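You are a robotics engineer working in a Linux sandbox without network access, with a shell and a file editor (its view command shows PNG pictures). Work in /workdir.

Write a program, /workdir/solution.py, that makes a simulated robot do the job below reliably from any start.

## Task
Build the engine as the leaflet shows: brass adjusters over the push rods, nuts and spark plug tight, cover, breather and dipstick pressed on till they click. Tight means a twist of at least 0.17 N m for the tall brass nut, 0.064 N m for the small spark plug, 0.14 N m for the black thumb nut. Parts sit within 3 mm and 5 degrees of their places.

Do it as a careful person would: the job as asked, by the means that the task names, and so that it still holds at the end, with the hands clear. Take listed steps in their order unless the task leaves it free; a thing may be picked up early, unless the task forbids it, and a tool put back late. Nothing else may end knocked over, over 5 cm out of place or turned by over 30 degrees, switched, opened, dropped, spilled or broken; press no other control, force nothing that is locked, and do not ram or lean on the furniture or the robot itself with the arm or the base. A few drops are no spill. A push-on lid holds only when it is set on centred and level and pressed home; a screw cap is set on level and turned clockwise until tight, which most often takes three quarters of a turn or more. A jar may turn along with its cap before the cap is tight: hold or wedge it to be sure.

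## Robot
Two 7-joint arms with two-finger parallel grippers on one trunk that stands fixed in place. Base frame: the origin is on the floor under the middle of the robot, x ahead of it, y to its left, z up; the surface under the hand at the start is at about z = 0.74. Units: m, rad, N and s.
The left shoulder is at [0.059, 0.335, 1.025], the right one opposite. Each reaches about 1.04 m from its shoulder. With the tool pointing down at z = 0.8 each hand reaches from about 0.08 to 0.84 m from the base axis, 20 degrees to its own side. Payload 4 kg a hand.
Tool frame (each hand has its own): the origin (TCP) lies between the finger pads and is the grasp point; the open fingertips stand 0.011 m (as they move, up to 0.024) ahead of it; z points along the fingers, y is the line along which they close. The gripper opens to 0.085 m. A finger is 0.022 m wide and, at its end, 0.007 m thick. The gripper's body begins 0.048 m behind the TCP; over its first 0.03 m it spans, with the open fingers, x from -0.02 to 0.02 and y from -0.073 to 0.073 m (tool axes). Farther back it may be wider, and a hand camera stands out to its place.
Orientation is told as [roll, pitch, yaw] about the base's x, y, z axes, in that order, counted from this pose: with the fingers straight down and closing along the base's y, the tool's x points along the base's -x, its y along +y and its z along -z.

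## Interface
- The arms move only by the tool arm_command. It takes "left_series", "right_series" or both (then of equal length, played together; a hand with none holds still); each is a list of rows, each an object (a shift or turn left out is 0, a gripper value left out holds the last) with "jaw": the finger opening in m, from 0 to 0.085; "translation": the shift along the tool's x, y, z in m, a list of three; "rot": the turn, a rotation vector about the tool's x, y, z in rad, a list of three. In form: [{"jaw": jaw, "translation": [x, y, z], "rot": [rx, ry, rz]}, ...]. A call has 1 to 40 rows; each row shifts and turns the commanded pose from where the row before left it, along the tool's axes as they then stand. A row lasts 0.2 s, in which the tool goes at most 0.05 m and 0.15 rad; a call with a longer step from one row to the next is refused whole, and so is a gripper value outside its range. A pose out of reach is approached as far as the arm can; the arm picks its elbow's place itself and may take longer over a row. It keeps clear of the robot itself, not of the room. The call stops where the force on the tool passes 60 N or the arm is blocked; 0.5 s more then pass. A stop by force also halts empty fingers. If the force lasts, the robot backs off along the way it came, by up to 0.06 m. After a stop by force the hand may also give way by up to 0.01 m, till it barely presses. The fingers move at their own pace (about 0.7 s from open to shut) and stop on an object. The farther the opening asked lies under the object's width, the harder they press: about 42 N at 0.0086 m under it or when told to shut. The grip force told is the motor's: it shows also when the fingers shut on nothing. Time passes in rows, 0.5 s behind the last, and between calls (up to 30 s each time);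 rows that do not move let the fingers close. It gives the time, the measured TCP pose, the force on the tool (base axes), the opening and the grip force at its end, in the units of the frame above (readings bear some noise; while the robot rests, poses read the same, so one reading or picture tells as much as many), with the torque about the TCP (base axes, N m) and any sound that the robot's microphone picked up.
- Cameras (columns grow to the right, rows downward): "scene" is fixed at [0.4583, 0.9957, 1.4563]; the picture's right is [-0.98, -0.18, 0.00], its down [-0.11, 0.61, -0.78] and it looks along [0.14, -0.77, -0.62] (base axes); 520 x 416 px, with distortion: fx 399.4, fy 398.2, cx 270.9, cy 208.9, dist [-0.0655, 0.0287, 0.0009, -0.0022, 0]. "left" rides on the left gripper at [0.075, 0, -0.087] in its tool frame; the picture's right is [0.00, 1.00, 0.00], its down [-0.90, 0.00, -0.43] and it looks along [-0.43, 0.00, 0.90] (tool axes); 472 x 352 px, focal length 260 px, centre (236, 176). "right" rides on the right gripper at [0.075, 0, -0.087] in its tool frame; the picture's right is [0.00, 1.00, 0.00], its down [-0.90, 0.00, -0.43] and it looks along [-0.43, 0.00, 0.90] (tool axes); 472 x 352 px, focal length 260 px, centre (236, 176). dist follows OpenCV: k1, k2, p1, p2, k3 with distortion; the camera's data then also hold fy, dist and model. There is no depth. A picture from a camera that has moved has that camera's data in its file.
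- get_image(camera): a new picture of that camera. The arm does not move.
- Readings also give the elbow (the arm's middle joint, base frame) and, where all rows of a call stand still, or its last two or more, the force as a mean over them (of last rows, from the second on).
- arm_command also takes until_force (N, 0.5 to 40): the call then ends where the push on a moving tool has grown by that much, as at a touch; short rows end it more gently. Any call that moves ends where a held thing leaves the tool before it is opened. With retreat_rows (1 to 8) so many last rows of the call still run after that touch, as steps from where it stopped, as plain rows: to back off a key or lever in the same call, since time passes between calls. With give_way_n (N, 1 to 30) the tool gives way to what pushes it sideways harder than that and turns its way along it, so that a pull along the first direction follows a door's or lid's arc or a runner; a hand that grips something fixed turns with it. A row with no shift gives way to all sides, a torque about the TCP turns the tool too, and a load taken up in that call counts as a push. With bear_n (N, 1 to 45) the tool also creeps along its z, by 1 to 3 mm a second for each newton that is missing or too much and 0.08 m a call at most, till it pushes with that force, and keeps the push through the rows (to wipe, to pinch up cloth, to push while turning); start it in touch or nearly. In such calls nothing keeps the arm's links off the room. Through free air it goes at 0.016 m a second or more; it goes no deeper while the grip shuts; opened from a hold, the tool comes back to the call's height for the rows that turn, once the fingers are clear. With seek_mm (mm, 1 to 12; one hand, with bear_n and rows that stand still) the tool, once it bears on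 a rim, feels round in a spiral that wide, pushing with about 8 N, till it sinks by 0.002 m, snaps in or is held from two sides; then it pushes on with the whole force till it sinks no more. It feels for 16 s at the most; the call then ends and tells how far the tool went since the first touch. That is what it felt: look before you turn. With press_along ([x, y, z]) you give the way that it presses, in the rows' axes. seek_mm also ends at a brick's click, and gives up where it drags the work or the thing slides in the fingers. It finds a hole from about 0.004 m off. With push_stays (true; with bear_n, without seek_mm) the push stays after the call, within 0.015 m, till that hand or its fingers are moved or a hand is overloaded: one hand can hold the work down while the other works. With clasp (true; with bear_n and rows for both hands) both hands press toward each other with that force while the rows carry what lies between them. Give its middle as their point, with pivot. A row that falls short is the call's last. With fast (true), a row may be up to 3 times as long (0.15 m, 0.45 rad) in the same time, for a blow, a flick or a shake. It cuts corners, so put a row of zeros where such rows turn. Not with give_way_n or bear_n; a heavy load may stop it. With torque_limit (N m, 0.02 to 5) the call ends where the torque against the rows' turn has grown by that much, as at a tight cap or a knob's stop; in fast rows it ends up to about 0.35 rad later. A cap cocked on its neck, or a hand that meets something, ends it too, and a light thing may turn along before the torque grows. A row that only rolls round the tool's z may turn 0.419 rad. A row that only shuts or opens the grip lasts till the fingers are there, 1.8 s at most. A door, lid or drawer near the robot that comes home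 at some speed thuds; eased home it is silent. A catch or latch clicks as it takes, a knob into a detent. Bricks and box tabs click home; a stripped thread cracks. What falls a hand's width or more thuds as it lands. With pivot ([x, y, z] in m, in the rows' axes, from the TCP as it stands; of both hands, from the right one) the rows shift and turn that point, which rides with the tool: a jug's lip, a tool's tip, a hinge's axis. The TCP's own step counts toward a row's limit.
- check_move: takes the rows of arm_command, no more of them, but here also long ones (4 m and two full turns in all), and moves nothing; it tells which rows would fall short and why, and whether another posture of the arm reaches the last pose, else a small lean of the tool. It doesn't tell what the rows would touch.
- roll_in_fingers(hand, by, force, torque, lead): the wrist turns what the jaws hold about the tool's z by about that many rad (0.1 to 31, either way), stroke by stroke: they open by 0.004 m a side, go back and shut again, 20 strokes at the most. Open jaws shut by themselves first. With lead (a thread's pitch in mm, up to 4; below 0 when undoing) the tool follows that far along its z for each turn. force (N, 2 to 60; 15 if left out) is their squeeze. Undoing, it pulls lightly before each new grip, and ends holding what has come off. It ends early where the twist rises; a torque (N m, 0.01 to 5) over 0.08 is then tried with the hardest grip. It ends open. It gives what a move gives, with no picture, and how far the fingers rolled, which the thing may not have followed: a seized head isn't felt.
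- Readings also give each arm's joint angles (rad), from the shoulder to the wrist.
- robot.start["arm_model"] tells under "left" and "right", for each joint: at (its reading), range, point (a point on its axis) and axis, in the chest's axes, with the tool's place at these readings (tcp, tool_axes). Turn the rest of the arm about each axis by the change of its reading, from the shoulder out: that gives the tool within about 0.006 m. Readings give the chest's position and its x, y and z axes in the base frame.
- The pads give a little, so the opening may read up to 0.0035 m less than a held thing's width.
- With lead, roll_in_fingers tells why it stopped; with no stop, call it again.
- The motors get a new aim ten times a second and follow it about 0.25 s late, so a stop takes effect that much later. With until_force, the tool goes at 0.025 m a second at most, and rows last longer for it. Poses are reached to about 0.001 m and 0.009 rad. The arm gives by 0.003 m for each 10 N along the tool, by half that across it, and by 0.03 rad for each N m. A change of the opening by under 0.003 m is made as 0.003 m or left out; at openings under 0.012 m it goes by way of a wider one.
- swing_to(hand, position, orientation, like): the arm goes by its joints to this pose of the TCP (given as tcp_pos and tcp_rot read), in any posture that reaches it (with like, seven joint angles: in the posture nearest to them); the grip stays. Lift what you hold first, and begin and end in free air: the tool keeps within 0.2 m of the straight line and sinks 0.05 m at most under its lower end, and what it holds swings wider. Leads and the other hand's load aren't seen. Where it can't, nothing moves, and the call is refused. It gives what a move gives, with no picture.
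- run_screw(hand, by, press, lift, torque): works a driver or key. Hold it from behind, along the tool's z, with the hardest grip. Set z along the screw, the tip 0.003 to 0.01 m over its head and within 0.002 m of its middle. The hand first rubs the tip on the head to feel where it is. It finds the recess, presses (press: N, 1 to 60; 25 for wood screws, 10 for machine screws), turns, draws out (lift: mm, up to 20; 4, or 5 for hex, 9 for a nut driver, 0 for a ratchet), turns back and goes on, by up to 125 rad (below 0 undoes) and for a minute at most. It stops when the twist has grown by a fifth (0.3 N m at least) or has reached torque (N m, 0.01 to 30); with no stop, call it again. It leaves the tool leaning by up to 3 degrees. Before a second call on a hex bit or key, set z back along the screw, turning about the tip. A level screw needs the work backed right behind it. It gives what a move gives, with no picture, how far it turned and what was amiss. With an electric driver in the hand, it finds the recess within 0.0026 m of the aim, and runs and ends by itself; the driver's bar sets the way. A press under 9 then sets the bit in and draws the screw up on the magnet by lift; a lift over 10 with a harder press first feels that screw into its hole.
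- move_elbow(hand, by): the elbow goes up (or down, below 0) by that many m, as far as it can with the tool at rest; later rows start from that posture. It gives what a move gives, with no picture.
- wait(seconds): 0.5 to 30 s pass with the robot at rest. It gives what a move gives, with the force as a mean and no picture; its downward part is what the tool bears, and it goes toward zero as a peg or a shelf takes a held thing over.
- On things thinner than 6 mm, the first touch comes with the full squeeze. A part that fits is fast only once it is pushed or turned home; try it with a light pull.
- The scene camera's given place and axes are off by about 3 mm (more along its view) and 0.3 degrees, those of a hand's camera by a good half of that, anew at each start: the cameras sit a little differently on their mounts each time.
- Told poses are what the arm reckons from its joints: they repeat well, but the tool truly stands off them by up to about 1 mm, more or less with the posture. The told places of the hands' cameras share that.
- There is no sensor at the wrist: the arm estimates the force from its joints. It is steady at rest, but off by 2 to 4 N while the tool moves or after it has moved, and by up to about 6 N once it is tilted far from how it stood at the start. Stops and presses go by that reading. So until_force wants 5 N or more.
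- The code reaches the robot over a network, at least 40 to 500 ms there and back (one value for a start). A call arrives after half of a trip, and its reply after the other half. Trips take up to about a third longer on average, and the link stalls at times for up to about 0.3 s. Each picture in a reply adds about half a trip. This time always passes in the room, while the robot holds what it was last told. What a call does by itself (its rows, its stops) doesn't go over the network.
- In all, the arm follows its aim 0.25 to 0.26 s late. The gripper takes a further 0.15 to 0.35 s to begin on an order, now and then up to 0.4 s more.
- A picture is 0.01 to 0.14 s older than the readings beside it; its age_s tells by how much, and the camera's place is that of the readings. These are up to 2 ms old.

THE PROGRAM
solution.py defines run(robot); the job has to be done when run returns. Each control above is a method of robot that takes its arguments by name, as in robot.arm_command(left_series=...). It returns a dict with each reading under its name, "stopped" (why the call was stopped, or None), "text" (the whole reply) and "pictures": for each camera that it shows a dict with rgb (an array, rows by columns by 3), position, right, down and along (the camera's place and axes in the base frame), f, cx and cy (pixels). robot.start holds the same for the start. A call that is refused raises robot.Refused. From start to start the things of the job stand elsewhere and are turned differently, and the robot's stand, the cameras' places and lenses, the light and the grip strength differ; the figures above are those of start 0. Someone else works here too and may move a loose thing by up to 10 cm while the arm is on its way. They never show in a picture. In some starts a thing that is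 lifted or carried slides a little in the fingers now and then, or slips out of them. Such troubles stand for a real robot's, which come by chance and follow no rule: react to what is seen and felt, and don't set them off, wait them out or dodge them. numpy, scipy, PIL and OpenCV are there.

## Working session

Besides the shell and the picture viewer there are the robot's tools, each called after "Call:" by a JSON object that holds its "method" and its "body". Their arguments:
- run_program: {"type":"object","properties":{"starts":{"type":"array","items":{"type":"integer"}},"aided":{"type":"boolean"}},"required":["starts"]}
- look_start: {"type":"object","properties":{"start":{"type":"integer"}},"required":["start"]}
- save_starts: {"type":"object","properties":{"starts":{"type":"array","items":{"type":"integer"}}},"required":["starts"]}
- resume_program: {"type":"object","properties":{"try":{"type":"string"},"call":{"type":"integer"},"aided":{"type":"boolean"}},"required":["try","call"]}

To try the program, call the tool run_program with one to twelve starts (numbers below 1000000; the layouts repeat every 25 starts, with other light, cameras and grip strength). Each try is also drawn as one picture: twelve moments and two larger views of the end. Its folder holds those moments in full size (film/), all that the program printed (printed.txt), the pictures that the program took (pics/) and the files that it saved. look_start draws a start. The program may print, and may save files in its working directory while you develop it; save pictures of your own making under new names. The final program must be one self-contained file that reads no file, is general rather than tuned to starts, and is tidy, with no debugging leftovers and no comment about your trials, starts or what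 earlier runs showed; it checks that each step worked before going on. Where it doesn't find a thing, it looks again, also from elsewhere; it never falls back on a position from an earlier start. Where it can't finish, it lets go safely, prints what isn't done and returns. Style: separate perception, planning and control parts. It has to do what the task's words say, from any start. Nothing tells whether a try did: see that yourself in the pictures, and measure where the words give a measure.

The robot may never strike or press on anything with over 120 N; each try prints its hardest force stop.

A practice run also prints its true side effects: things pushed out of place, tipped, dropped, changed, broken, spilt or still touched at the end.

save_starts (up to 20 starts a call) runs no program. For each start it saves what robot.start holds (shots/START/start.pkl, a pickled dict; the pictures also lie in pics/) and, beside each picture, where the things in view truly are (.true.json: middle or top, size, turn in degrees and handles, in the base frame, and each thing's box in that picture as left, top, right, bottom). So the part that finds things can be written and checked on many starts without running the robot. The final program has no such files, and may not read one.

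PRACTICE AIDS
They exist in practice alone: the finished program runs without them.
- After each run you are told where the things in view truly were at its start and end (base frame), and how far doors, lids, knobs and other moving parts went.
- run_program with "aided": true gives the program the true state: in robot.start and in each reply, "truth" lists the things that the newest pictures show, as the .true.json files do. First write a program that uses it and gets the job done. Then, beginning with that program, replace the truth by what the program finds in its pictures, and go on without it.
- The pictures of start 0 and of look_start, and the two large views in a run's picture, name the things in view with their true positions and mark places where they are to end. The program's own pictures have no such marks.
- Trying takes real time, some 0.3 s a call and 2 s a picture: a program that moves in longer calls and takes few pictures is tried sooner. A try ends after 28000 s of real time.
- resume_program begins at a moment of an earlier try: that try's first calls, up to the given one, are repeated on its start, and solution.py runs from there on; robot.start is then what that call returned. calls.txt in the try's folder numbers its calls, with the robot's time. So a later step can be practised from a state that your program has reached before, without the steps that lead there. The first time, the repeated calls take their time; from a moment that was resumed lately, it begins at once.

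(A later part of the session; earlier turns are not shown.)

```bash
cd /workdir && cat src/55_planning*
```

```text
# --- Room for the gripper ---

@lru_cache(maxsize=None)
def gripper_points(opening_mm):
    """Points over the pads, and over the rest of the gripper; its back is left out."""
    def spread(solids, spacing):
        samples = [solid.face_samples(spacing * MM) for solid in solids]
        return np.vstack([points[normals[:, 2] > -0.5] for points, normals in samples])
    pads = [solid for solid in fingers(opening_mm).solids if solid.corners[:, 2].max() > 0]
    links = [solid for solid in fingers(opening_mm).solids if solid not in pads]
    return spread(pads, 3), np.vstack([spread(links, 7), spread(HAND_BODY, 12)])


def whole_gripper(opening):
    return np.vstack(gripper_points(round(opening / MM)))


class Room:
    """Grades the room that the gripper has between things: 0 none, 1 tight, 2 fair, 3 ample."""

    PLAYS = np.array([0, 5, 9, 14]) * MM
    COSTS = np.array([math.inf, 2.5, 0.7, 0])
    ARM_RADIUS = 0.05

    def __init__(self, things, margins=(1, 4, 8)):
        self.tight, self.fair, self.ample = (HeightMap(things, margin * MM) for margin in margins)
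        self.for_arm = HeightMap(things, self.ARM_RADIUS)

    def _points(self, width):
        """The gripper as it is just before it closes on this width, but reaching as deep as after."""
        opening = width + self.PLAYS[1]
        return [points + UP * (fingertip(width) - fingertip(opening))
                for points in gripper_points(round(opening / MM))]

    def grades(self, tools, width):
        pads, rest = self._points(width)
        grades = np.zeros(len(tools), int)
        for grade, (for_pads, for_rest, headroom) in enumerate(
                ((self.tight, self.fair, 3), (self.fair, self.ample, 3), (self.ample, self.ample, 12))):
            for heights, points, least in ((for_pads, pads, 0.4), (for_rest, rest, headroom)):
                left = np.flatnonzero(grades == grade)
                grades[left[heights.clearance(tools[left], points) < least * MM]] -= 10
            grades[grades == grade] += 1
        return grades % 10

    def arm_costs(self, hand, tools):
        """Infinite where the forearm would touch something, and dear where it comes close."""
        points = hand.kinematics.forearms(tools)
        clearance = (points[..., 2] - self.for_arm.under(points)).min(1) - self.ARM_RADIUS
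        return np.where(clearance > 0, 2.0 * (clearance < 0.02), math.inf)

    def headroom(self, tool, width):
        """How far the gripper can go down from this pose."""
        pads, rest = self._points(width)
        return min(self.tight.clearance(tool, pads)[0], self.fair.clearance(tool, rest)[0] - 2 * MM)


# --- Which hand takes a part how, and where to ---

APPROACH, SHORT_APPROACH = 0.07, 0.035  # the straight way down to a part, and back up


@dataclass
class Grip:
    """A part's pose, the same turned by its symmetry to suit a hold, and the opening to come and go with."""
    resting: np.ndarray
    place: np.ndarray
    opening: float


@dataclass
class Leg:
    """One carry of a thing, to its seat if final, or else to a spot on the mat."""
    thing: Thing
    hand: object
    hold: Hold
    take: Grip
    leave: Grip
    final: bool
    cost: float


class Grips:
    """The best grip on a part at each of some poses, for each hand and each of the holds."""

    def __init__(self, part, holds, places, room, hands, tilt_cost=0.5):
        self.holds, self.hold_costs = holds, np.array([hold.cost for hold in holds])
        self.places = np.array(places)[:, None] @ part.symmetries
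        tools = self.places[:, :, None] @ np.array([hold.tool for hold in self.holds])
        usable = (np.abs(tools[..., 2, 1]) < 0.22) & (tools[..., 2, 2] < 0.05)
        costs = np.full((len(hands), *usable.shape), math.inf)
        for hand, table in zip(hands, costs):
            table[usable] = (hand_costs(hand, tools[usable]) + room.arm_costs(hand, tools[usable])
                             + tilt_cost * tilt_costs(tools[usable]))
        widths = np.broadcast_to([hold.width for hold in self.holds], usable.shape)
        self.grades = np.zeros(usable.shape, int)
        for width in {hold.width for hold in self.holds}:
            chosen = np.isfinite(costs).any(0) & (widths == width)
            self.grades[chosen] = room.grades(tools[chosen], width)
        costs = np.moveaxis(costs + Room.COSTS[self.grades], 0, 2)
        self.turns, self.costs = costs.argmin(1), costs.min(1)

    def grip(self, place, hand, hold):
        best = self.turns[place, hand, hold]
        play = min(Room.PLAYS[self.grades[place, best, hold]], self.holds[hold].play)
        return Grip(self.places[place, 0], self.places[place, best], self.holds[hold].width + play)


def tilt_costs(tools):
    """Steep fingers are better, and so is a steep view."""
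    fingers_tilt = np.arccos(np.clip(-tools[:, 2, 2], -1, 1))
    camera_tilt = np.arccos(np.clip(-tools[:, 2, :3] @ CAMERA_MOUNT[:3, 2], -1, 1))
    return (fingers_tilt / (40 * DEG)) ** 2 + (camera_tilt / (60 * DEG)) ** 2


def hand_costs(hand, tools, approach=APPROACH):
    """What it costs the hand to come down to each pose: strain, turning, and earlier failures there."""
    ease = np.minimum(hand.kinematics.ease(tools), hand.kinematics.ease(raised(tools, approach)))
    costs = np.where(ease > 0.05, 3 * (1 - ease) ** 2, math.inf) + 0.1 * angles_to(tools, hand.aim)
    for failed in hand.failures:
        near = np.linalg.norm(tools[:, :3, 3] - failed[:3, 3], axis=1) < 0.03
        costs += 2 * (near & (angles_to(tools, failed) < 0.4))
    return costs


def angles_to(frames, other):
    return np.arccos(np.clip((np.sum(frames[:, :3, :3] * other[:3, :3], (1, 2)) - 1) / 2, -1, 1))


def free_spots(things, count=3):
    """Clear places on the mat, apart from each other, that both arms can get to."""
    handy = np.array([0.44, 0.0, TABLE])
    spots = handy + grid((0.12, 0.34), 0.02)
    room = np.min([thing.distance(spots + UP * 5 * MM) for thing in things], 0)
    worth = np.minimum(room, 0.09) - 0.1 * np.linalg.norm(spots - handy, axis=1)
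    chosen = []
    for _ in range(count):
        chosen.append(spots[worth.argmax()])
        worth[np.linalg.norm(spots - chosen[-1], axis=1) < 0.12] = -1
    return chosen


def rough_holds(thing):
    """Holds across the thing as it lies, from any side, good enough for shifting it."""
    points, found = apply(thing.pose, thing.shape.skin) - thing.middle, []
    for yaw in np.arange(24) * 15:
        along, across = (points @ turn(z=yaw * DEG)[:3, :2]).T
        low, high = np.percentile(across[np.abs(along) < 12 * MM], (0, 100))
        width = 3 * math.ceil((high - low) / (3 * MM))
        centre = apply(turn(z=yaw * DEG), [0, (low + high) / 2, 0]) + thing.middle
        for pitch, lift in itertools.product(either_way(0, 15, 30, 45), (1.5, 7.5)):
            depth = (-points[:, 2].min() / MM - lift - 11 * abs(math.sin(pitch * DEG))) / math.cos(pitch * DEG)
            if depth > -2 and width < 78:
                hold, = holds(centre / MM, width, ((0, min(depth, 10)),), (yaw,), (pitch,))
                found.append(Hold(inverse(thing.pose) @ hold.tool, apply(inverse(thing.pose), centre),
                                  hold.width, hold.play, 0.1 * lift, rough=True))
    return found


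def pinch_hold(points, facing, aside, depth):
    """A rough hold on a part's points, which are given in the axes of facing, with the pads' middle
    this far aside and their tips this deep. None unless both pads would meet it squarely."""
    inside = np.minimum(11 * MM - np.abs(points[:, 0] - aside), depth - points[:, 2])
    between, near = points[inside > 1.5 * MM], points[inside > -1.5 * MM, 1]
    across = between[:, 1]
    if len(between) < 20 or not 8 * MM < np.ptp(near) < min(np.ptp(across) + MM, 0.075):
        return None
    first, second = (between[np.abs(across - end) < 0.7 * MM].mean(0) for end in (across.min(), across.max()))
    pinch, width = (first + second) / 2, math.ceil(np.ptp(near) / MM) * MM
    skew = np.linalg.norm((first - second)[::2]) / width
    cover = min(11 * MM - abs(pinch[0] - aside), depth - pinch[2], 7 * MM)
    cost = 4 + 6 * skew + (0.1 * np.linalg.norm(pinch) - 0.5 * cover) / MM
    tool = facing @ shift(aside, pinch[1], depth - fingertip(width))
    return Hold(tool, apply(facing, pinch), width, 6 * MM, cost, rough=True) if skew < 0.5 else None


def cramped_holds(thing, room, hands, most=60):
    """Holds on any bit of a thing that lies in a corner: the surest that have room and are within reach."""
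    by_width, skin, found = defaultdict(list), some_of(thing.shape.skin, 1500), []
    for yaw, pitch in itertools.product(range(0, 360, 10), either_way(0, 8, 15, 25, 35, 45, 55, 65, 75)):
        facing = inverse(thing.pose) @ tool_pose(thing.middle, yaw * DEG, pitch * DEG)
        points = apply(inverse(facing), skin)
        for hold in filter(None, (pinch_hold(points, facing, *bite[:2]) for bite in grid((0.02, 0.012), 4 * MM))):
            by_width[hold.width].append(hold)
    for width, group in by_width.items():
        tools = thing.pose @ np.array([hold.tool for hold in group])
        in_reach = np.isfinite([hand_costs(hand, tools) + room.arm_costs(hand, tools) for hand in hands]).any(0)
        found += itertools.compress(group, in_reach & (room.grades(tools, width) > 0))
    return sorted(found, key=lambda hold: hold.cost)[:most]


class Router:
    """Plans how a part gets to its seat: in one carry, or with new grips at spots on the mat."""

    REGRIP = 2.5

    def __init__(self, bench, hands):
        self.bench, self.hands = bench, hands

    def leg(self, thing, goal):
        """The first leg of the cheapest way for the thing to the goal, or None."""
        part, things = thing.shape, self.bench.things(without=thing)
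        room = self._room(part, things)
        at_home = any(gap(home, thing.pose)[0] < 0.012 for home in self._homes(part))
        taking = Grips(part, HOLDS[part], [thing.pose], room if at_home else Room(things), self.hands)
        if np.isinf(taking.costs.min()):
            return None
        seating = Grips(part, HOLDS[part], [goal], room, self.hands, tilt_cost=1.0)
        seating.costs[..., [hold.rough for hold in HOLDS[part]]] = math.inf
        direct = self._cheapest(thing, taking, seating, final=True)
        if direct and direct.cost < taking.costs.min() + seating.costs.min() + self.REGRIP:
            return direct
        resting = Grips(part, HOLDS[part], self._places(part, part.rests_from(thing.pose), things), room, self.hands)
        onward = seating.costs[0]
        for _ in range(3):
            remaining = (resting.costs + resting.hold_costs + onward).min((1, 2)) + self.REGRIP
            onward = np.minimum(onward, (resting.costs + remaining[:, None, None]).min(0))
        indirect = self._cheapest(thing, taking, resting, remaining[:, None, None])
        return min(filter(None, (direct, indirect)), key=lambda leg: leg.cost, default=None)

    def leg_aside(self, thing):
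        """A leg that takes the thing, lying as it does, to a clear spot, or None."""
        part = thing.shape
        places = self._places(part, [nearest_attitude(part.rests, thing.pose)], self.bench.things())
        for choice, room in self._ways_to_shift(thing) if part not in GASKETS else ():
            leg = choice and self._cheapest(thing, Grips(part, choice, [thing.pose], room, self.hands),
                                            Grips(part, choice, places, room, self.hands))
            if leg:
                return leg
        return None

    def _ways_to_shift(self, thing):
        """Holds on the thing, each lot with the room that it needs, from the surest to the last resort."""
        things = self.bench.things(without=thing)
        room = Room(things)
        yield HOLDS[thing.shape], room
        yield rough_holds(thing), room
        if self.bench.is_perched(thing) or not self.obstacles(thing):
            room = Room(things, margins=(1, 1, 4))
            yield HOLDS[thing.shape] + cramped_holds(thing, room, self.hands), room

    def refuge(self, leg):
        """Where to leave a thing that cannot go on: at a clear spot, or else where it came from."""
        part, things = leg.thing.shape, self.bench.things()
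        places = self._places(part, [nearest_attitude(part.rests, leg.take.resting)], things)
        grips = Grips(part, [leg.hold], places, self._room(part, things), [leg.hand])
        if np.isinf(grips.costs.min()):
            return leg.take
        return grips.grip(grips.costs.argmin(), 0, 0)

    def obstacles(self, thing):
        """The loose things that keep the gripper from its best grip on the thing, the worst first."""
        grips = Grips(thing.shape, HOLDS[thing.shape], [thing.pose], Room(self.bench.fixed), self.hands)
        _, hand, hold = np.unravel_index((grips.costs + grips.hold_costs).argmin(), grips.costs.shape)
        grip = grips.grip(0, hand, hold)
        gripper = apply(grip.place @ grips.holds[hold].tool, whole_gripper(grip.opening))
        gaps = {other: other.distance(gripper).min() for other in self.bench.loose if other is not thing}
        return sorted((other for other in gaps if gaps[other] < 0.015), key=gaps.get)

    def _homes(self, part):
        """Where a gasket lay at first. Its rest, which it mostly hides, is known to leave room there."""
        return [thing.pose for thing in self.bench.at_first.things if thing.shape is part and part in GASKETS]

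    @staticmethod
    def _room(part, things):
        return Room([thing for thing in things if part not in GASKETS or thing.shape is not GASKET_REST])

    def _places(self, part, rests, things):
        return self._homes(part) + [shift(*spot) @ turn(z=yaw) @ rest for spot in free_spots(things) for rest in rests
                                    for yaw in np.arange(12 if part.can_turn(rest) else 1) * math.pi / 6]

    def _cheapest(self, thing, taking, leaving, remaining=0.0, final=False):
        costs = taking.costs + taking.hold_costs + leaving.costs + remaining
        place, hand, hold = np.unravel_index(costs.argmin(), costs.shape)
        if np.isinf(costs.min()):
            return None
        return Leg(thing, self.hands[hand], taking.holds[hold], taking.grip(0, hand, hold),
                   leaving.grip(place, hand, hold), final, costs.min())


def upright_tools(point):
    """Poses with the fingers straight down at this point, all round."""
    return np.array([tool_pose(point, yaw) for yaw in np.arange(24) * math.pi / 12])


def screwing_grip(thing, seat, room, hands):
    """A hand, a pose and an opening for turning the thing, with room all round down to its seat."""
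    options = []
    for hold in filter(lambda hold: np.allclose(hold.tool[:2, 2:], 0), HOLDS[thing.shape]):
        tools = upright_tools(thing.pose[:3, 3] + hold.tool[:3, 3])
        lowest = raised(tools, seat[2, 3] - thing.pose[2, 3] - 1.5 * MM)
        crowding = 5 * np.mean(room.grades(lowest, hold.width + 7 * MM) == 0)
        for hand in hands:
            costs = hand_costs(hand, tools, SHORT_APPROACH) + 0.5 * np.abs(hand.kinematics.solve(tools)[0][:, 6])
            options.append((costs.min() + hold.cost + 4 * crowding, hand, tools[costs.argmin()], hold.width + 10 * MM))
    return best_option(options, f"turn the {thing.shape.name}")


def pressing_pose(thing, room, hands):
    """A hand and a pose with its closed fingertips on the middle of the thing's top."""
    top = thing.pose[:3, 3] + UP * thing.shape.hull[:, 2].max()
    tools = upright_tools(top + UP * fingertip(0))
    crowding = Room.COSTS[room.grades(raised(tools, -5 * MM), 0)]
    costs = [hand_costs(hand, tools, SHORT_APPROACH) + crowding for hand in hands]
    return best_option([(cost.min(), hand, tools[cost.argmin()]) for hand, cost in zip(hands, costs)],
                       f"press on the {thing.shape.name}")


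def best_option(options, purpose):
    cost, *choice = min(options, key=lambda option: option[0])
    if np.isinf(cost):
        raise Trouble(f"no hand has room to {purpose}")
    return choice


# --- Where to look from, and how to get there ---

TRAVEL_FLOOR, TRAVEL_MARGIN = TABLE + 0.06, 0.015


def viewpoint(hands, things, screens, target, distance, yaw, slant):
    """A hand and a pose, clear of the things, that show the target past the screens: from about
    this far, with about this yaw of the tool and this angle of the view from the vertical."""
    wishes = np.array(list(itertools.product(np.arange(-12, 12) * 15 * DEG, np.array([-30, -15, 0, 15, 30, 45]) * DEG,
                                             (1, 1.25, 1.5))))
    tools = []
    for turned, slanted, stretch in wishes:
        facing = tool_pose((0, 0, 0), yaw + turned, 25 * DEG - slanted)
        tools.append(shift(*target - apply(facing @ CAMERA_MOUNT, [0, 0, distance * stretch])) @ facing)
    tools = np.array(tools)
    costs = 0.6 * np.abs(wishes[:, 0]) + 3 * np.abs(wishes[:, 1] - slant) + 3 * (wishes[:, 2] - 1)
    heights = HeightMap(things, TRAVEL_MARGIN)
    costs[heights.clearance(tools, whole_gripper(FULLY_OPEN)[::3]) < TRAVEL_MARGIN] = math.inf
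    eyes = (tools @ CAMERA_MOUNT)[:, :3, 3]
    hidden = np.zeros(len(eyes), bool)
    for screen in filter(lambda screen: screen.distance(target) > MM, screens):
        hidden |= screen.hides(eyes, target)
    costs += 5 * hidden
    totals = [costs + hand_costs(hand, tools, approach=0) for hand in hands]
    return best_option([(total.min(), hand, tools[total.argmin()]) for hand, total in zip(hands, totals)], "look")


def taut(heights):
    """The lowest line over the heights that nowhere sags."""
    corners = []
    for k, height in enumerate(heights):
        while len(corners) > 1 and np.interp(corners[-1], (corners[-2], k),
                                             (heights[corners[-2]], height)) >= heights[corners[-1]]:
            corners.pop()
        corners.append(k)
    return np.interp(np.arange(len(heights)), corners, heights[corners])


def ways_over(hand, goal, heights, points):
    """Ways that take these points of the tool's frame up, over the heights and down to the goal:
    first those that come easily to the arm, the plainest of them first."""
    direct = hand.kinematics.way(hand.aim, hand.joints[6], [goal], 0.03)
    halfway = direct[len(direct) // 2]
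    detours = [pose(frame[:3, 3] + share * (hand.kinematics.handy - frame[:3, 3]) * [1, 1, 0], frame[:3, :3])
               for share in (0.4, 1) for frame in (halfway, hand.aim, goal)]
    upright, awkward = [straightened(hand.aim), straightened(goal)], []
    for stops in ([], *([detour] for detour in detours), upright):
        targets = [*stops, goal]
        poses = np.array([hand.aim] + hand.kinematics.way(hand.aim, hand.joints[6], targets, 0.03))
        lifts = ndimage.maximum_filter1d(np.maximum(TRAVEL_MARGIN - heights.clearance(poses, points), 0), 3)
        poses[:, 2, 3] = taut(poses[:, 2, 3] + lifts)
        corners = [hand.aim, *poses, goal]
        way = [step for start, end in zip(corners, corners[1:]) for step in glide(start, end)]
        ease = hand.kinematics.ease(poses, roll_matters=False).min()
        if ease > 0:
            yield way
        else:
            awkward.append((ease, way))
    yield from (way for _, way in sorted(awkward, key=lambda pair: -pair[0]))


# --- Where to feel for a hole ---

class HoleHunt:
    """The chances of where a hole is, near the tool pose centre, as taps keep missing it."""

    CAPTURE, CHAMFER = 0.55 * MM, 1.4 * MM

    def __init__(self, centre):
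        across = unit(centre[:3, 1] * [1, 1, 0])
        offsets = grid((4 * MM, 4 * MM), 0.1 * MM)
        self.spots = (centre[:3, 3] + offsets @ np.array([across, np.cross(UP, across), UP]))[:, :2]
        self.beside = (centre[:3, 3] + 4 * MM * across)[:2]
        spread = np.sum((offsets[:, :2] / (0.7 * MM, 0.9 * MM)) ** 2, 1)
        self.chances = (1 + spread / 4) ** -3

    def miss(self, spot, depth):
        """A tap came to stand this deep under the rim; it sinks a little where the hole is near."""
        distances = np.linalg.norm(self.spots - spot, axis=1)
        if depth > -MM:
            self.chances *= 1 - 0.85 * np.exp(-(distances / self.CAPTURE) ** 4)
        if depth > self.CHAMFER / 2:
            self.chances *= 0.3 + np.exp(-(distances / (self.CAPTURE + self.CHAMFER)) ** 4)

    def next_try(self):
        side = round(math.sqrt(len(self.chances)))
        return self.spots[ndimage.gaussian_filter(self.chances.reshape(side, side), 5).argmax()]
```

```bash
cd /workdir && cat dev/unaided.py; cat /tmp/c24.py; cat /tmp/t_fol.py; cat dev/build.sh; nproc
```

```text
"""pictures of an untraced run"""
exec(open('/workdir/dev/show.py').read())
import glob,json,time
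def raw(d):
    out={}
    for f in sorted(glob.glob(f'/workdir/runs/{d}/pics/*.png'),key=lambda f:int(f.split('/')[-1].split('_')[0])):
        n,side=f.split('/')[-1][:-4].split('_')
        if int(n): out[int(n)]=(side,f)
    return out
def shot(f): return {**json.load(open(f[:-3]+'json')),'rgb':cv2.imread(f)[...,::-1].copy()}
TOLD={s.side:s.cam['told_mount'] for s in shots('051_start259').values()}
class Run:
    def __init__(r,d):
        r.raw=raw(d); r.ns=list(r.raw); r.cams={}
        for side in ('right','left'):
            ss=[shot(r.raw[n][1]) for n in r.ns[:10] if r.raw[n][0]==side]; c=r.cams[side]=Camera()
            c.calibrate(ss,[Picture(s).camera@inverse(TOLD[side]) for s in ss])
    def pic(r,n,w=.085): side,f=r.raw[n]; return r.cams[side].picture(shot(f),w)
def report(b,pics):
    for t in b.things():
        s=View(pics,b.things(t)).best_for(t.shape,t.pose).judge(t.shape,t.pose)
        print('  %-14s'%t.shape.name,t.middle*1e3,'up %.2f yaw %.0f'%(t.pose[2,2],yaw_of(t.pose)/DEG),'%.2f (%.2f/%.2f)'%(s.score,s.edges,s.colours))
    print('  missing',[p.name for p in b.missing().elements()])
exec(open('/workdir/dev/unaided.py').read())
r=Run('063_start24'); pics=[r.pic(n) for n in r.ns[:10]]
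b=Bench(); t=time.time(); b.search(pics,thorough=True); print(time.time()-t); report(b,pics)
pickle.dump([[(t.shape.name,t.pose) for t in l] for l in (b.fixed,b.loose)],open('/tmp/b24.pkl','wb'))
things=[t for t in b.things() if t.shape is not FOLLOWER]
v=View(pics,things)
P=shift(.66,.022,.7458)@turn(z=0)@pose((0,0,0),FOLLOWER.rests[-1][:3,:3])@shift(*-FOLLOWER.middle)
s=v.best_for(FOLLOWER,P).identify(FOLLOWER,P,6*MM); print('true',s.score,s.edges,s.colours,apply(s.pose,FOLLOWER.middle))
ims=[]
class S: pass
for pl in [t.pose for t in b.loose if t.shape is FOLLOWER]+[s.pose]:
  for p in v.best_for(FOLLOWER,pl).pictures:
    o=S(); o.pic=p; ims.append(zoom(o,FOLLOWER,pl,z=4,n=320))
tile(ims)
print(r.ns)
exec(open('/workdir/dev/unaided.py').read())
import sys
def T(l): return [Thing(PARTS[n],P) for n,P in l]
def case(d):
    if d=='063_start24':
        r=Run(d); pics=[r.pic(n) for n in r.ns[:10]]; fx,lo=map(T,pickle.load(open('/tmp/b24.pkl','rb'))); tr=[[.849,.045,.754],[.66,.022,.746]]
    else:
        f,pics,_=first_survey(d); st=pickle.load(open(f'/workdir/runs/{d}/state0.pkl','rb')); fx,lo=T(st['fixed']),T(st['loose']); tr=[t.middle for t in lo if t.shape is FOLLOWER]
    b=Bench(); b.fixed,b.loose=fx,[t for t in lo if t.shape is not FOLLOWER]; return b,pics,np.array(tr)
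if __name__=='__main__':
  for d in sys.argv[1:]:
    b,pics,tr=case(d); things=b.things(); t0=time.time()
    view=View([p.discounted(things) for p in pics],things); spots=b._spots(FOLLOWER,replace(Bench.MAT,height=.006),things); row=[]
    for k,(rest,most) in enumerate(zip(FOLLOWER.rests,(40,25))):
        ss=[(s,i) for i,s in enumerate(view.search(FOLLOWER,rest,spots,most)) if not b._overlaps(Thing(FOLLOWER,s.pose))]
        nf=0
        for s,i in sorted(ss,key=lambda s:-s[0].score):
            t=Thing(FOLLOWER,s.pose); e=np.linalg.norm(tr-t.middle,axis=1).min(); nf+=e>.004
            if e<.004 or nf<=2:
                sh=np.mean([p.share_of(FOLLOWER,s.pose,things) for p in view.best_for(FOLLOWER,s.pose).pictures])
                row.append('%s%s%s#%d %.2f(%.2f) v%.1f'%('SL'[k],'+' if e<.004 else '~' if e<.02 else '-','f' if t.lowest>TABLE+.001 else '',i,s.score,s.edges,sh))
    print(d,' | '.join(row),'%.0fs'%(time.time()-t0),flush=True)
#!/bin/bash
# build.sh final | build.sh "FAST=1;LIMIT=1800;RESUME='...'"
cd /workdir; cat src/*.py > solution.py
if [ "$1" != final ]; then echo "$1" >> solution.py; cat dev/trace.py >> solution.py; fi
python3 -c "import ast;ast.parse(open('solution.py').read())"
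python3 -m pyflakes solution.py 2>/dev/null | head
true
2
```

```bash
cd /workdir && cat src/40_vision*; cat dev/show.py | head -80
```

```text
# =============================================================================
# Perception: pictures, and finding shapes in them by their colours and edges.
# =============================================================================

class Picture:
    """A picture with its camera's pose and, once these are known, the tint that the mat has to that
    camera and the gripper that shows in it."""

    def __init__(self, data):
        axes = np.column_stack([data["right"], data["down"], data["along"]])
        self.stand_at(pose(data["position"], Rotation.from_matrix(axes).as_matrix()))
        self.focal = data["f"]
        self.centre = np.array([data["cx"], data["cy"]]) - 0.5
        self.rgb = np.asarray(data["rgb"], np.float32)
        self.size = np.array(self.rgb.shape[1::-1])
        self.tones = cv2.GaussianBlur(np.log(self.rgb + 25), (0, 0), 0.5)
        self.mat_tint = self.gripper = None
        self.novelty, self.unmoved = 1.0, ()

    def stand_at(self, camera):
        self.camera, self.eye, self.to_camera = camera, camera[:3, 3], inverse(camera)

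    def project(self, points):
        local = apply(self.to_camera, points)
        return local[..., :2] / np.maximum(local[..., 2:], 1e-3) * self.focal + self.centre

    def frames(self, points, border=3):
        pixels = self.project(points)
        return ((pixels > border) & (pixels < self.size - 1 - border)).all(-1)

    def shows(self, points, things=()):
        """Which of the points are in the picture, hidden neither by the gripper nor by the things."""
        shown = self.frames(points)
        for screen in filter(None, [self.gripper, *things]):
            shown[shown] = ~screen.hides(points[shown], self.eye)
        return shown

    def share_of(self, shape, place, things=()):
        """How much (0 to 1) of the side that the shape turns to the camera is in view."""
        points = shape.visible_patches(place, self.eye, most=20)[0]
        return self.shows(points, things).sum() / max(len(points), 1)

    def outline(self, shape, place, things=()):
        """The edge points of the shape that show, with their pixels and normals in the picture."""
        points, tangents = shape.visible_edges(place, self.eye)
        shown = self.shows(apply(place, points), things)
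        points, tangents = points[shown], tangents[shown]
        pixels = self.project(apply(place, points))
        runs = unit(self.project(apply(place, points + 0.1 * MM * tangents)) - pixels)
        return points, pixels, runs[:, ::-1] * [1, -1]

    def tints(self):
        """For each pixel, log(red / green), log(blue / green) and log(green)."""
        logs = np.log(cv2.GaussianBlur(self.rgb, (0, 0), 0.6) + 8)
        return np.stack([logs[..., 0] - logs[..., 1], logs[..., 2] - logs[..., 1], logs[..., 1]])

    @cached_property
    def colour_maps(self):
        """For each of the colours, how well each pixel matches it, with the mat as the yardstick."""
        tints = self.tints()
        greenish = (np.abs(tints[0] - self.mat_tint[0]) < 0.11) & (np.abs(tints[1] - self.mat_tint[1]) < 0.13)
        mat = np.median(tints[:, greenish], 1) if greenish.mean() > 0.02 else self.mat_tint
        tints = (tints - mat[:, None, None]).astype(np.float32)
        maps = [np.prod([np.clip(0.5 + np.minimum(tint - low, high - tint) / softness, 0, 1)
                         for tint, (low, high), softness in zip(tints, ranges, (0.08, 0.08, 0.25))], 0)
                for ranges in COLOURS.values()]
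        return np.array(maps, np.float16)

    def compare_with(self, before, unmoved):
        """Notes how new (0 to 1) each pixel is against an earlier picture from much the same place.
        The things that have not moved since then cannot account for what is new."""
        pixels = np.dstack(np.meshgrid(*map(np.arange, self.size)))
        rays = np.dstack([(pixels - self.centre) / self.focal, np.ones(pixels.shape[:2])])
        points = apply(self.camera, rays * 0.9 * (self.eye[2] - TABLE))
        change = cv2.GaussianBlur(self.tones - sample(before.tones, before.project(points)), (0, 0), 0.7)
        change = np.abs(change - np.median(change, (0, 1))).max(2)
        self.novelty = np.clip((cv2.GaussianBlur(change, (0, 0), 1.5) - np.median(change) - 0.04) / 0.06, 0, 1)
        self.unmoved = unmoved

    def discounted(self, things):
        """The same picture, but where the things may account for the colours or nothing is new,
        the colours count for less, and the mat is not missed."""
        masks = {is_red: np.zeros(self.size[::-1], np.uint8) for is_red in (False, True)}
        for thing in [self.gripper, *things]:
            for body in thing.shape.bodies if thing not in self.unmoved else ():
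                corners = apply(thing.pose, body.corners)
                if apply(self.to_camera, corners)[:, 2].min() > 0.01:
                    outline = cv2.convexHull(np.rint(self.project(corners)).astype(np.int32))
                    cv2.fillConvexPoly(masks[body.colour == "red"], outline, 1)
        anything, red = (cv2.dilate(mask, np.ones((5, 5))) > 0 for mask in masks.values())
        other = copy.copy(self)
        other.edge_maps, other.colour_maps = self.edge_maps, self.colour_maps.copy()
        for colour, layer in zip(COLOURS, other.colour_maps):
            layer[anything | red if colour == "red" else anything] *= 0.45 if self.unmoved else 0.65
        mat = np.where(anything | red, 0.8, self.colour_maps[COLOUR_NUMBERS["mat"]])
        other.colour_maps *= self.novelty
        other.colour_maps[COLOUR_NUMBERS["mat"]] = np.maximum(mat, 1 - self.novelty)
        return other

    @cached_property
    def edge_maps(self):
        """For each of twelve normals, how clearly an edge runs across it at each pixel."""
        across, down = (cv2.Scharr(self.tones, cv2.CV_32F, *d) / 32 for d in ((1, 0), (0, 1)))
        xx, xy, yy = ((a * b).sum(2) for a, b in ((across, across), (across, down), (down, down)))
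        angles = np.arange(12) * math.pi / 6
        maps = [((xx - yy) * math.cos(a) + 2 * xy * math.sin(a)) / (xx + yy + 0.06 ** 2) for a in angles]
        return np.array([cv2.GaussianBlur(m, (0, 0), 0.8) for m in maps], np.float16)

    def look_up(self, maps, layers, points):
        """The maps' values, each point in its own layer, where the points fall."""
        pixels = np.clip(np.rint(self.project(points)), 0, self.size - 1).astype(int)
        return maps[layers, pixels[..., 1], pixels[..., 0]].astype(np.float32)

    def edge_scores(self, shape, place, shifts, things=()):
        """How well the shape's edges lie on the picture's after each shift, and how many show."""
        points, _, normals = self.outline(shape, place, things)
        if len(points) < 8:
            return np.zeros(len(shifts)), 0
        some = some_of(np.arange(len(points)), 160)
        layers = np.rint(np.arctan2(normals[some, 1], normals[some, 0]) * 12 / math.pi).astype(int) % 12
        moved = apply(place, points[some]) + shifts[:, None]
        return self.look_up(self.edge_maps, layers, moved).mean(1), len(points)

    def colour_scores(self, shape, place, shifts, things=()):
        """How well the shape's colours match the picture's after each shift, and how many show."""
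        points, colours = shape.visible_patches(place, self.eye)
        shown = self.shows(points, things)
        if not shown.any():
            return np.zeros(len(shifts)), 0
        return self.look_up(self.colour_maps, colours[shown], points[shown] + shifts[:, None]).mean(1), shown.sum()

    def nearest_edges(self, pixels, normals, reach):
        """For each pixel, how far along its normal an edge lies, and how clear that is (0 to 1)."""
        steps = np.arange(-2 * math.ceil(reach) - 2, 2 * math.ceil(reach) + 3) / 2
        lines = pixels[:, None] + steps[:, None] * normals[:, None]
        aside = normals[:, None, ::-1] * [1, -1]
        profiles = sum(sample(self.tones, lines + k * aside) for k in (-0.8, 0, 0.8)) / 3
        slopes = np.linalg.norm(profiles[:, 2:] - profiles[:, :-2], axis=2)
        before, here, after = slopes[:, :-2], slopes[:, 1:-1], slopes[:, 2:]
        clarity = np.where((here >= before) & (here > after), here ** 2 / (here ** 2 + 0.12 ** 2), 0)
        offsets = steps[2:-2] + 0.25 * (after - before) / np.maximum(2 * here - before - after, 1e-6)
        best = np.argmax(clarity * np.sqrt(here) * np.exp(-(steps[2:-2] / reach) ** 2), 1)
        rows = np.arange(len(pixels))
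        return np.clip(offsets[rows, best], -reach - 1, reach + 1), clarity[rows, best]


def sample(image, pixels):
    """The image's values at an array (rows by columns by 2) of pixels."""
    return cv2.remap(image, pixels.astype(np.float32), None, cv2.INTER_LINEAR,
                     borderMode=cv2.BORDER_REPLICATE)


def grid(spans, step, axes=np.eye(3)):
    """Shifts on a grid that reaches this far to both sides along each of the axes."""
    lines = [np.arange(-round(span / step), round(span / step) + 1) * step for span in spans]
    return np.stack(np.meshgrid(*lines), -1).reshape(-1, len(spans)) @ axes[:, :len(spans)].T


@dataclass
class Sighting:
    """A pose for a shape, with how well its edges and its colours (0 to 1) bear it out,
    and by how much its score leads that of poses which look much the same."""
    pose: np.ndarray
    edges: float
    colours: float
    lead: float = 1.0

    @property
    def score(self):
        return math.sqrt(max(self.edges, 0) * self.colours)


class View:
    """What some pictures show between the things that are known to be there."""

    def __init__(self, pictures, things=()):
        self.pictures, self.things = list(pictures), list(things)

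    def scores(self, shape, place, shifts=np.zeros((1, 3))):
        """How well the edges and how well the colours match after each of the shifts."""
        means = []
        for measure in (Picture.edge_scores, Picture.colour_scores):
            results = [measure(picture, shape, place, shifts, self.things) for picture in self.pictures]
            total = sum((scores * count for scores, count in results), np.zeros(len(shifts)))
            means.append(total / max(sum(count for _, count in results), 1))
        return means

    def judge(self, shape, place):
        edges, colours = self.scores(shape, place)
        return Sighting(place, float(edges[0]), float(colours[0]))

    def best_of(self, shape, places, shifts, costs=0.0):
        """The best match among the poses after any of the shifts."""
        best = []
        for place in places:
            edges, colours = self.scores(shape, place, shifts)
            totals = edges + 0.5 * colours - costs
            best.append((totals.max(), shift(*shifts[totals.argmax()]) @ place))
        return max(best, key=lambda pair: pair[0])[1]

    def fit(self, shape, guess, freedom, about=None, reaches=(3, 2, 1.5, 1.5)):
        """Moves the shape from the guess until its edges lie on those of the pictures.

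        freedom is the spread allowed in three shifts and three turns, in the axes of about
        (by default the base's, at the shape's middle); 0 holds that one fixed.
        """
        about = shift(*apply(guess, shape.middle)) if about is None else about
        held, spread = inverse(about) @ guess, np.array(freedom, float)
        basis = np.diag(spread)[spread > 0]

        def placed(values):
            twist = values @ basis
            return about @ shift(*twist[:3]) @ turn(*twist[3:]) @ held

        values = np.zeros(len(basis))
        for reach in reaches:
            nudged = [placed(values + 0.01 * nudge) for nudge in np.eye(len(basis))]
            slopes, offsets, clarity = self._edge_offsets(shape, placed(values), nudged, reach)
            slopes, step = slopes / 0.01, np.zeros(len(basis))
            for _ in range(4):
                weights = clarity / (1 + ((offsets - slopes @ step) / (0.4 * reach)) ** 2) ** 2
                step = np.linalg.solve(slopes.T * weights @ slopes + np.eye(len(basis)),
                                       slopes.T @ (weights * offsets) - values)
            values = values + step
        return placed(values)

    def _edge_offsets(self, shape, place, nudged, reach):
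        """For each edge point: how far each nudged pose moves it, and the edge found near it."""
        rows = [(np.zeros((0, len(nudged))), np.zeros(0), np.zeros(0))]
        for picture in self.pictures:
            points, pixels, normals = picture.outline(shape, place, self.things)
            if len(points):
                moved = np.array([picture.project(apply(other, points)) - pixels for other in nudged])
                rows.append((np.sum(moved * normals, 2).T, *picture.nearest_edges(pixels, normals, reach)))
        return [np.concatenate(column) for column in zip(*rows)]

    def best_for(self, part, place, count=3):
        """The view through those of its pictures that show the part fullest and closest."""
        middle = apply(place, part.middle)

        def worth(picture):
            return picture.share_of(part, place, self.things) / np.linalg.norm(picture.eye - middle)

        return View(sorted(self.pictures, key=worth, reverse=True)[:count], self.things)

    def settle(self, part, place, reach, spin):
        """A sighting of a part that rests within reach and within the angle spin of this pose."""
        turns = part.can_turn(place)
        while True:
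            middle, step = apply(place, part.middle), max(reach / 7, 0.6 * MM)
            angles = np.linspace(-spin, spin, 5) if turns else [0]
            places = [spun(place, angle, middle) for angle in angles]
            place = self.best_of(part, places, grid([reach] * 2, step))
            if reach < 7 * MM and (spin < 0.15 or not turns):
                break
            reach, spin = reach / 2, spin / 2.5
        return self.judge(part, self.fit(part, place, (3 * MM, 3 * MM, 0, 0, 0, 0.05 * turns)))

    def settle_freely(self, part, place):
        """A sighting of a part that may lie on something, and so be higher than at this pose, and tilted."""
        for reach, tilt in ((6 * MM, 6 * DEG), (3 * MM, 3 * DEG), (1.5 * MM, 1.5 * DEG)):
            middle = apply(place, part.middle)
            places = [shift(*middle) @ turn(*lean) @ shift(*-middle) @ place for lean in grid((tilt, tilt), tilt)]
            place = self.best_of(part, places, grid([reach] * 3, reach / 3))
        place = self.fit(part, place, (2 * MM, 2 * MM, 2 * MM, 0.03, 0.03, 0.05))
        return self.judge(part, raised(place, max(TABLE - Thing(part, place).lowest, 0)))

    def candidates(self, part, rest, spots, most):
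        """Rough poses, the likeliest first, for the part lying like rest on one of the spots:
        its colours show inside its outline, and the mat outside."""
        points, colours, halo = part.seen_from_above(rest)
        main = np.bincount(colours).argmax()
        own = points[colours == main]
        anchor = own[np.argmin(np.linalg.norm(own - own.mean(0), axis=1) + 1.2 * np.maximum(own[:, 2] - 0.06, 0))]
        centring = shift(-anchor[0], -anchor[1], 0)
        seen = self._matches(spots + UP * anchor[2], main)
        likely = np.nansum(seen, 0) > 0.3 * np.maximum(np.isfinite(seen).sum(0), 1)
        spots, shown = spots[likely], np.isfinite(seen[:, likely])
        if not len(spots):
            return []
        count = max(24, round(part.radius / (5 * MM))) if part.can_turn(rest) else 1
        frames = [turn(z=2 * math.pi * k / count) @ centring for k in range(count)]
        scores = np.array([self._mean_match(spots, shown, apply(frame, points), colours)
                           * self._mean_match(spots, shown, apply(frame, halo), COLOUR_NUMBERS["mat"])
                           for frame in frames])
        found = []
        while len(found) < most and scores.max() > 0.15:
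            row, column = np.unravel_index(scores.argmax(), scores.shape)
            found.append(shift(*spots[column]) @ frames[row] @ rest)
            scores[:, np.linalg.norm(spots - spots[column], axis=1) < min(0.5 * part.radius, 0.04)] = 0
        return found

    def _matches(self, points, colour):
        """For each picture and point, how well it has the colour; not a number where it is hidden."""
        matches = np.reshape([picture.look_up(picture.colour_maps, colour, points) for picture in self.pictures],
                             (len(self.pictures), len(points)))
        promising = (matches > 0.4).any(0)
        for picture, row in zip(self.pictures, matches):
            shown = promising.copy()
            shown[promising] = picture.shows(points[promising], self.things)
            row[~shown] = np.nan
        return matches

    def _mean_match(self, spots, shown, offsets, colours):
        """For each spot, how well the points round it have their colours in the pictures that show it."""
        total, count = np.zeros(len(spots)), np.full(len(spots), 0.3 * len(offsets))
        for picture, mask in zip(self.pictures, shown):
            probes = spots[mask, None] + offsets
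            inside = picture.frames(probes)
            total[mask] += np.sum(picture.look_up(picture.colour_maps, colours, probes) * inside, 1)
            count[mask] += inside.sum(1)
        return total / count

    def search(self, part, rest, spots, most):
        """Sightings, one by one, of the part lying like rest on one of the spots."""
        for rough in self.candidates(part, rest, spots, most):
            yield self.best_for(part, rough).home_in(part, rough, min(3 * MM + part.radius / 4, 0.025))

    def home_in(self, part, rough, reach):
        """Identifies the part. A large one may be out of reach at first, so that is repeated while it helps."""
        sighting = self.identify(part, rough, reach)
        while part.radius > 0.06 and sighting.score > 0.25:
            better = self.identify(part, sighting.pose, reach)
            if better.score < sighting.score + 0.02:
                break
            sighting = better
        return sighting

    def identify(self, part, rough, reach):
        """A sighting of the part within reach of the rough pose, which may be the wrong way round."""
        spin = min(reach / part.radius, 0.4)
        best, *others = sorted((self.settle(part, guess, reach, spin) for guess in part.look_alikes(rough)),
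                               key=lambda sighting: -sighting.score)
        return replace(best, lead=best.score - others[0].score) if others else best


class Camera:
    """A hand's camera. It sits a little off the place that its pictures tell, and has a colour cast."""

    def __init__(self):
        self.told_mount = self.mount = CAMERA_MOUNT
        self.mat_tint = np.array([-0.22, -0.18, 4.8])
        self.calibrated = False

    def calibrate(self, shots, tools):
        """Learns the mat's tint from shots that show mostly mat, taken from these tool poses,
        and the true mount from how the open fingers show in them."""
        view = View(Picture(shot) for shot in shots)
        self.mat_tint = np.median([picture.tints()[:, :picture.size[1] // 2] for picture in view.pictures], (0, 2, 3))
        told = [apply(inverse(tool), picture.eye) for tool, picture in zip(tools, view.pictures)]
        self.told_mount = pose(np.mean(told, 0), CAMERA_MOUNT[:3, :3])
        for picture in view.pictures:
            picture.stand_at(CAMERA_MOUNT)
        shifts = grid([9 * MM] * 3, 0.75 * MM)
        scores = sum(picture.edge_scores(OPEN_PADS, np.eye(4), shifts)[0] for picture in view.pictures)
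        pads = view.fit(OPEN_PADS, shift(*shifts[scores.argmax()]), [20 * MM] * 3 + [0.002] * 3,
                        reaches=(2, 1.5, 1.5, 1.5))
        self.mount, self.calibrated = inverse(pads) @ CAMERA_MOUNT, True

    def picture(self, shot, opening):
        picture = Picture(shot)
        tool = picture.camera @ inverse(self.told_mount)
        picture.stand_at(tool @ self.mount)
        picture.mat_tint, picture.gripper = self.mat_tint, Thing(fingers(round(opening / MM)), tool)
        return picture


def sight_load(picture, load):
    """A sighting, in the tool's frame, of the load. It may sit a little off between the pads,
    or its weight may have slid it further, either as it was lifted or as it hangs now."""
    view, tool, part = View([picture]), picture.gripper.pose, load.shape
    slides = [unit(down * [1, 0, 1]) * k * MM for down in (load.down, -tool[2, :3]) for k in range(3, 11)]
    offsets = np.vstack([grid((2 * MM, 0, 2 * MM), MM), slides])
    shifts, lengths = offsets @ tool[:3, :3].T, np.linalg.norm(offsets, axis=1) / MM
    edges = view.scores(part, tool @ load.pose, shifts)[0]
    best = np.argmax(edges - np.minimum(0.06 * lengths, 0.17 + 0.008 * lengths))
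    freedom = (0.5 * MM, 0.1 * MM, 0.5 * MM, 0.001, 0.003, 0.001)
    seen = view.fit(part, shift(*shifts[best]) @ tool @ load.pose, freedom, about=tool @ shift(*load.pinch))
    sighting = view.judge(part, seen)
    return Sighting(inverse(tool) @ seen, sighting.edges, sighting.colours)
exec(open('/workdir/dev/data.py').read())
def tile(ims,cols=3,name='/tmp/s.png'):
    H=max(i.shape[0] for i in ims); W=max(i.shape[1] for i in ims)
    pad=[cv2.copyMakeBorder(i,0,H-i.shape[0],0,W-i.shape[1],0) for i in ims]; pad+=[np.zeros((H,W,3),np.uint8)]*(-len(pad)%cols)
    cv2.imwrite(name,np.vstack([np.hstack(pad[k:k+cols]) for k in range(0,len(pad),cols)])[...,::-1])
def near(s,part,xy): return min((t for t in s.loose if t.shape is part),key=lambda t:np.linalg.norm(t.middle[:2]-xy))
def first_survey(d):
    """Fitter, pictures of the first survey of a traced run"""
    st,c=calls(d)
    class R: Refused=KeyError; start=st
    f=Fitter(R()); pics=[]; got={h.side:([],[]) for h in f.hands}; H={h.side:h for h in f.hands}; truth=[st.get('truth')]
    for n,k,o in c:
        if 'left_tcp_pos' in o and n!='get_image': [h.read(o) for h in f.hands]
        if n=='get_image':
            got[k['camera']][0].append(dec(o)['pictures'][k['camera']]); got[k['camera']][1].append(H[k['camera']].pose); truth.append(o.get('truth'))
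            if sum(len(g[0]) for g in got.values())==10: break
    for h in f.hands: h.camera.calibrate(*got[h.side]); pics+=[h.camera.picture(s,.085) for s in got[h.side][0]]
    return f,pics,true_things(truth)
def zoom(s,part,P,z=3,n=400,dots=True,at=None):
    im=cv2.resize((255*(s.pic.rgb/255)**.8).astype(np.uint8),None,fx=z,fy=z,interpolation=cv2.INTER_CUBIC)
    _,px,_=s.pic.outline(part,P)
    for u,v in (px+.5)*z-.5 if dots else (): cv2.circle(im,(round(u),round(v)),1,(255,0,0),-1)
    u,v=(s.pic.project(apply(P,part.middle if at is None else at))*z).astype(int); return cv2.getRectSubPix(im,(n,n),(int(u),int(v)))
def held(s): return s.pic.gripper.pose@s.load.pose
```

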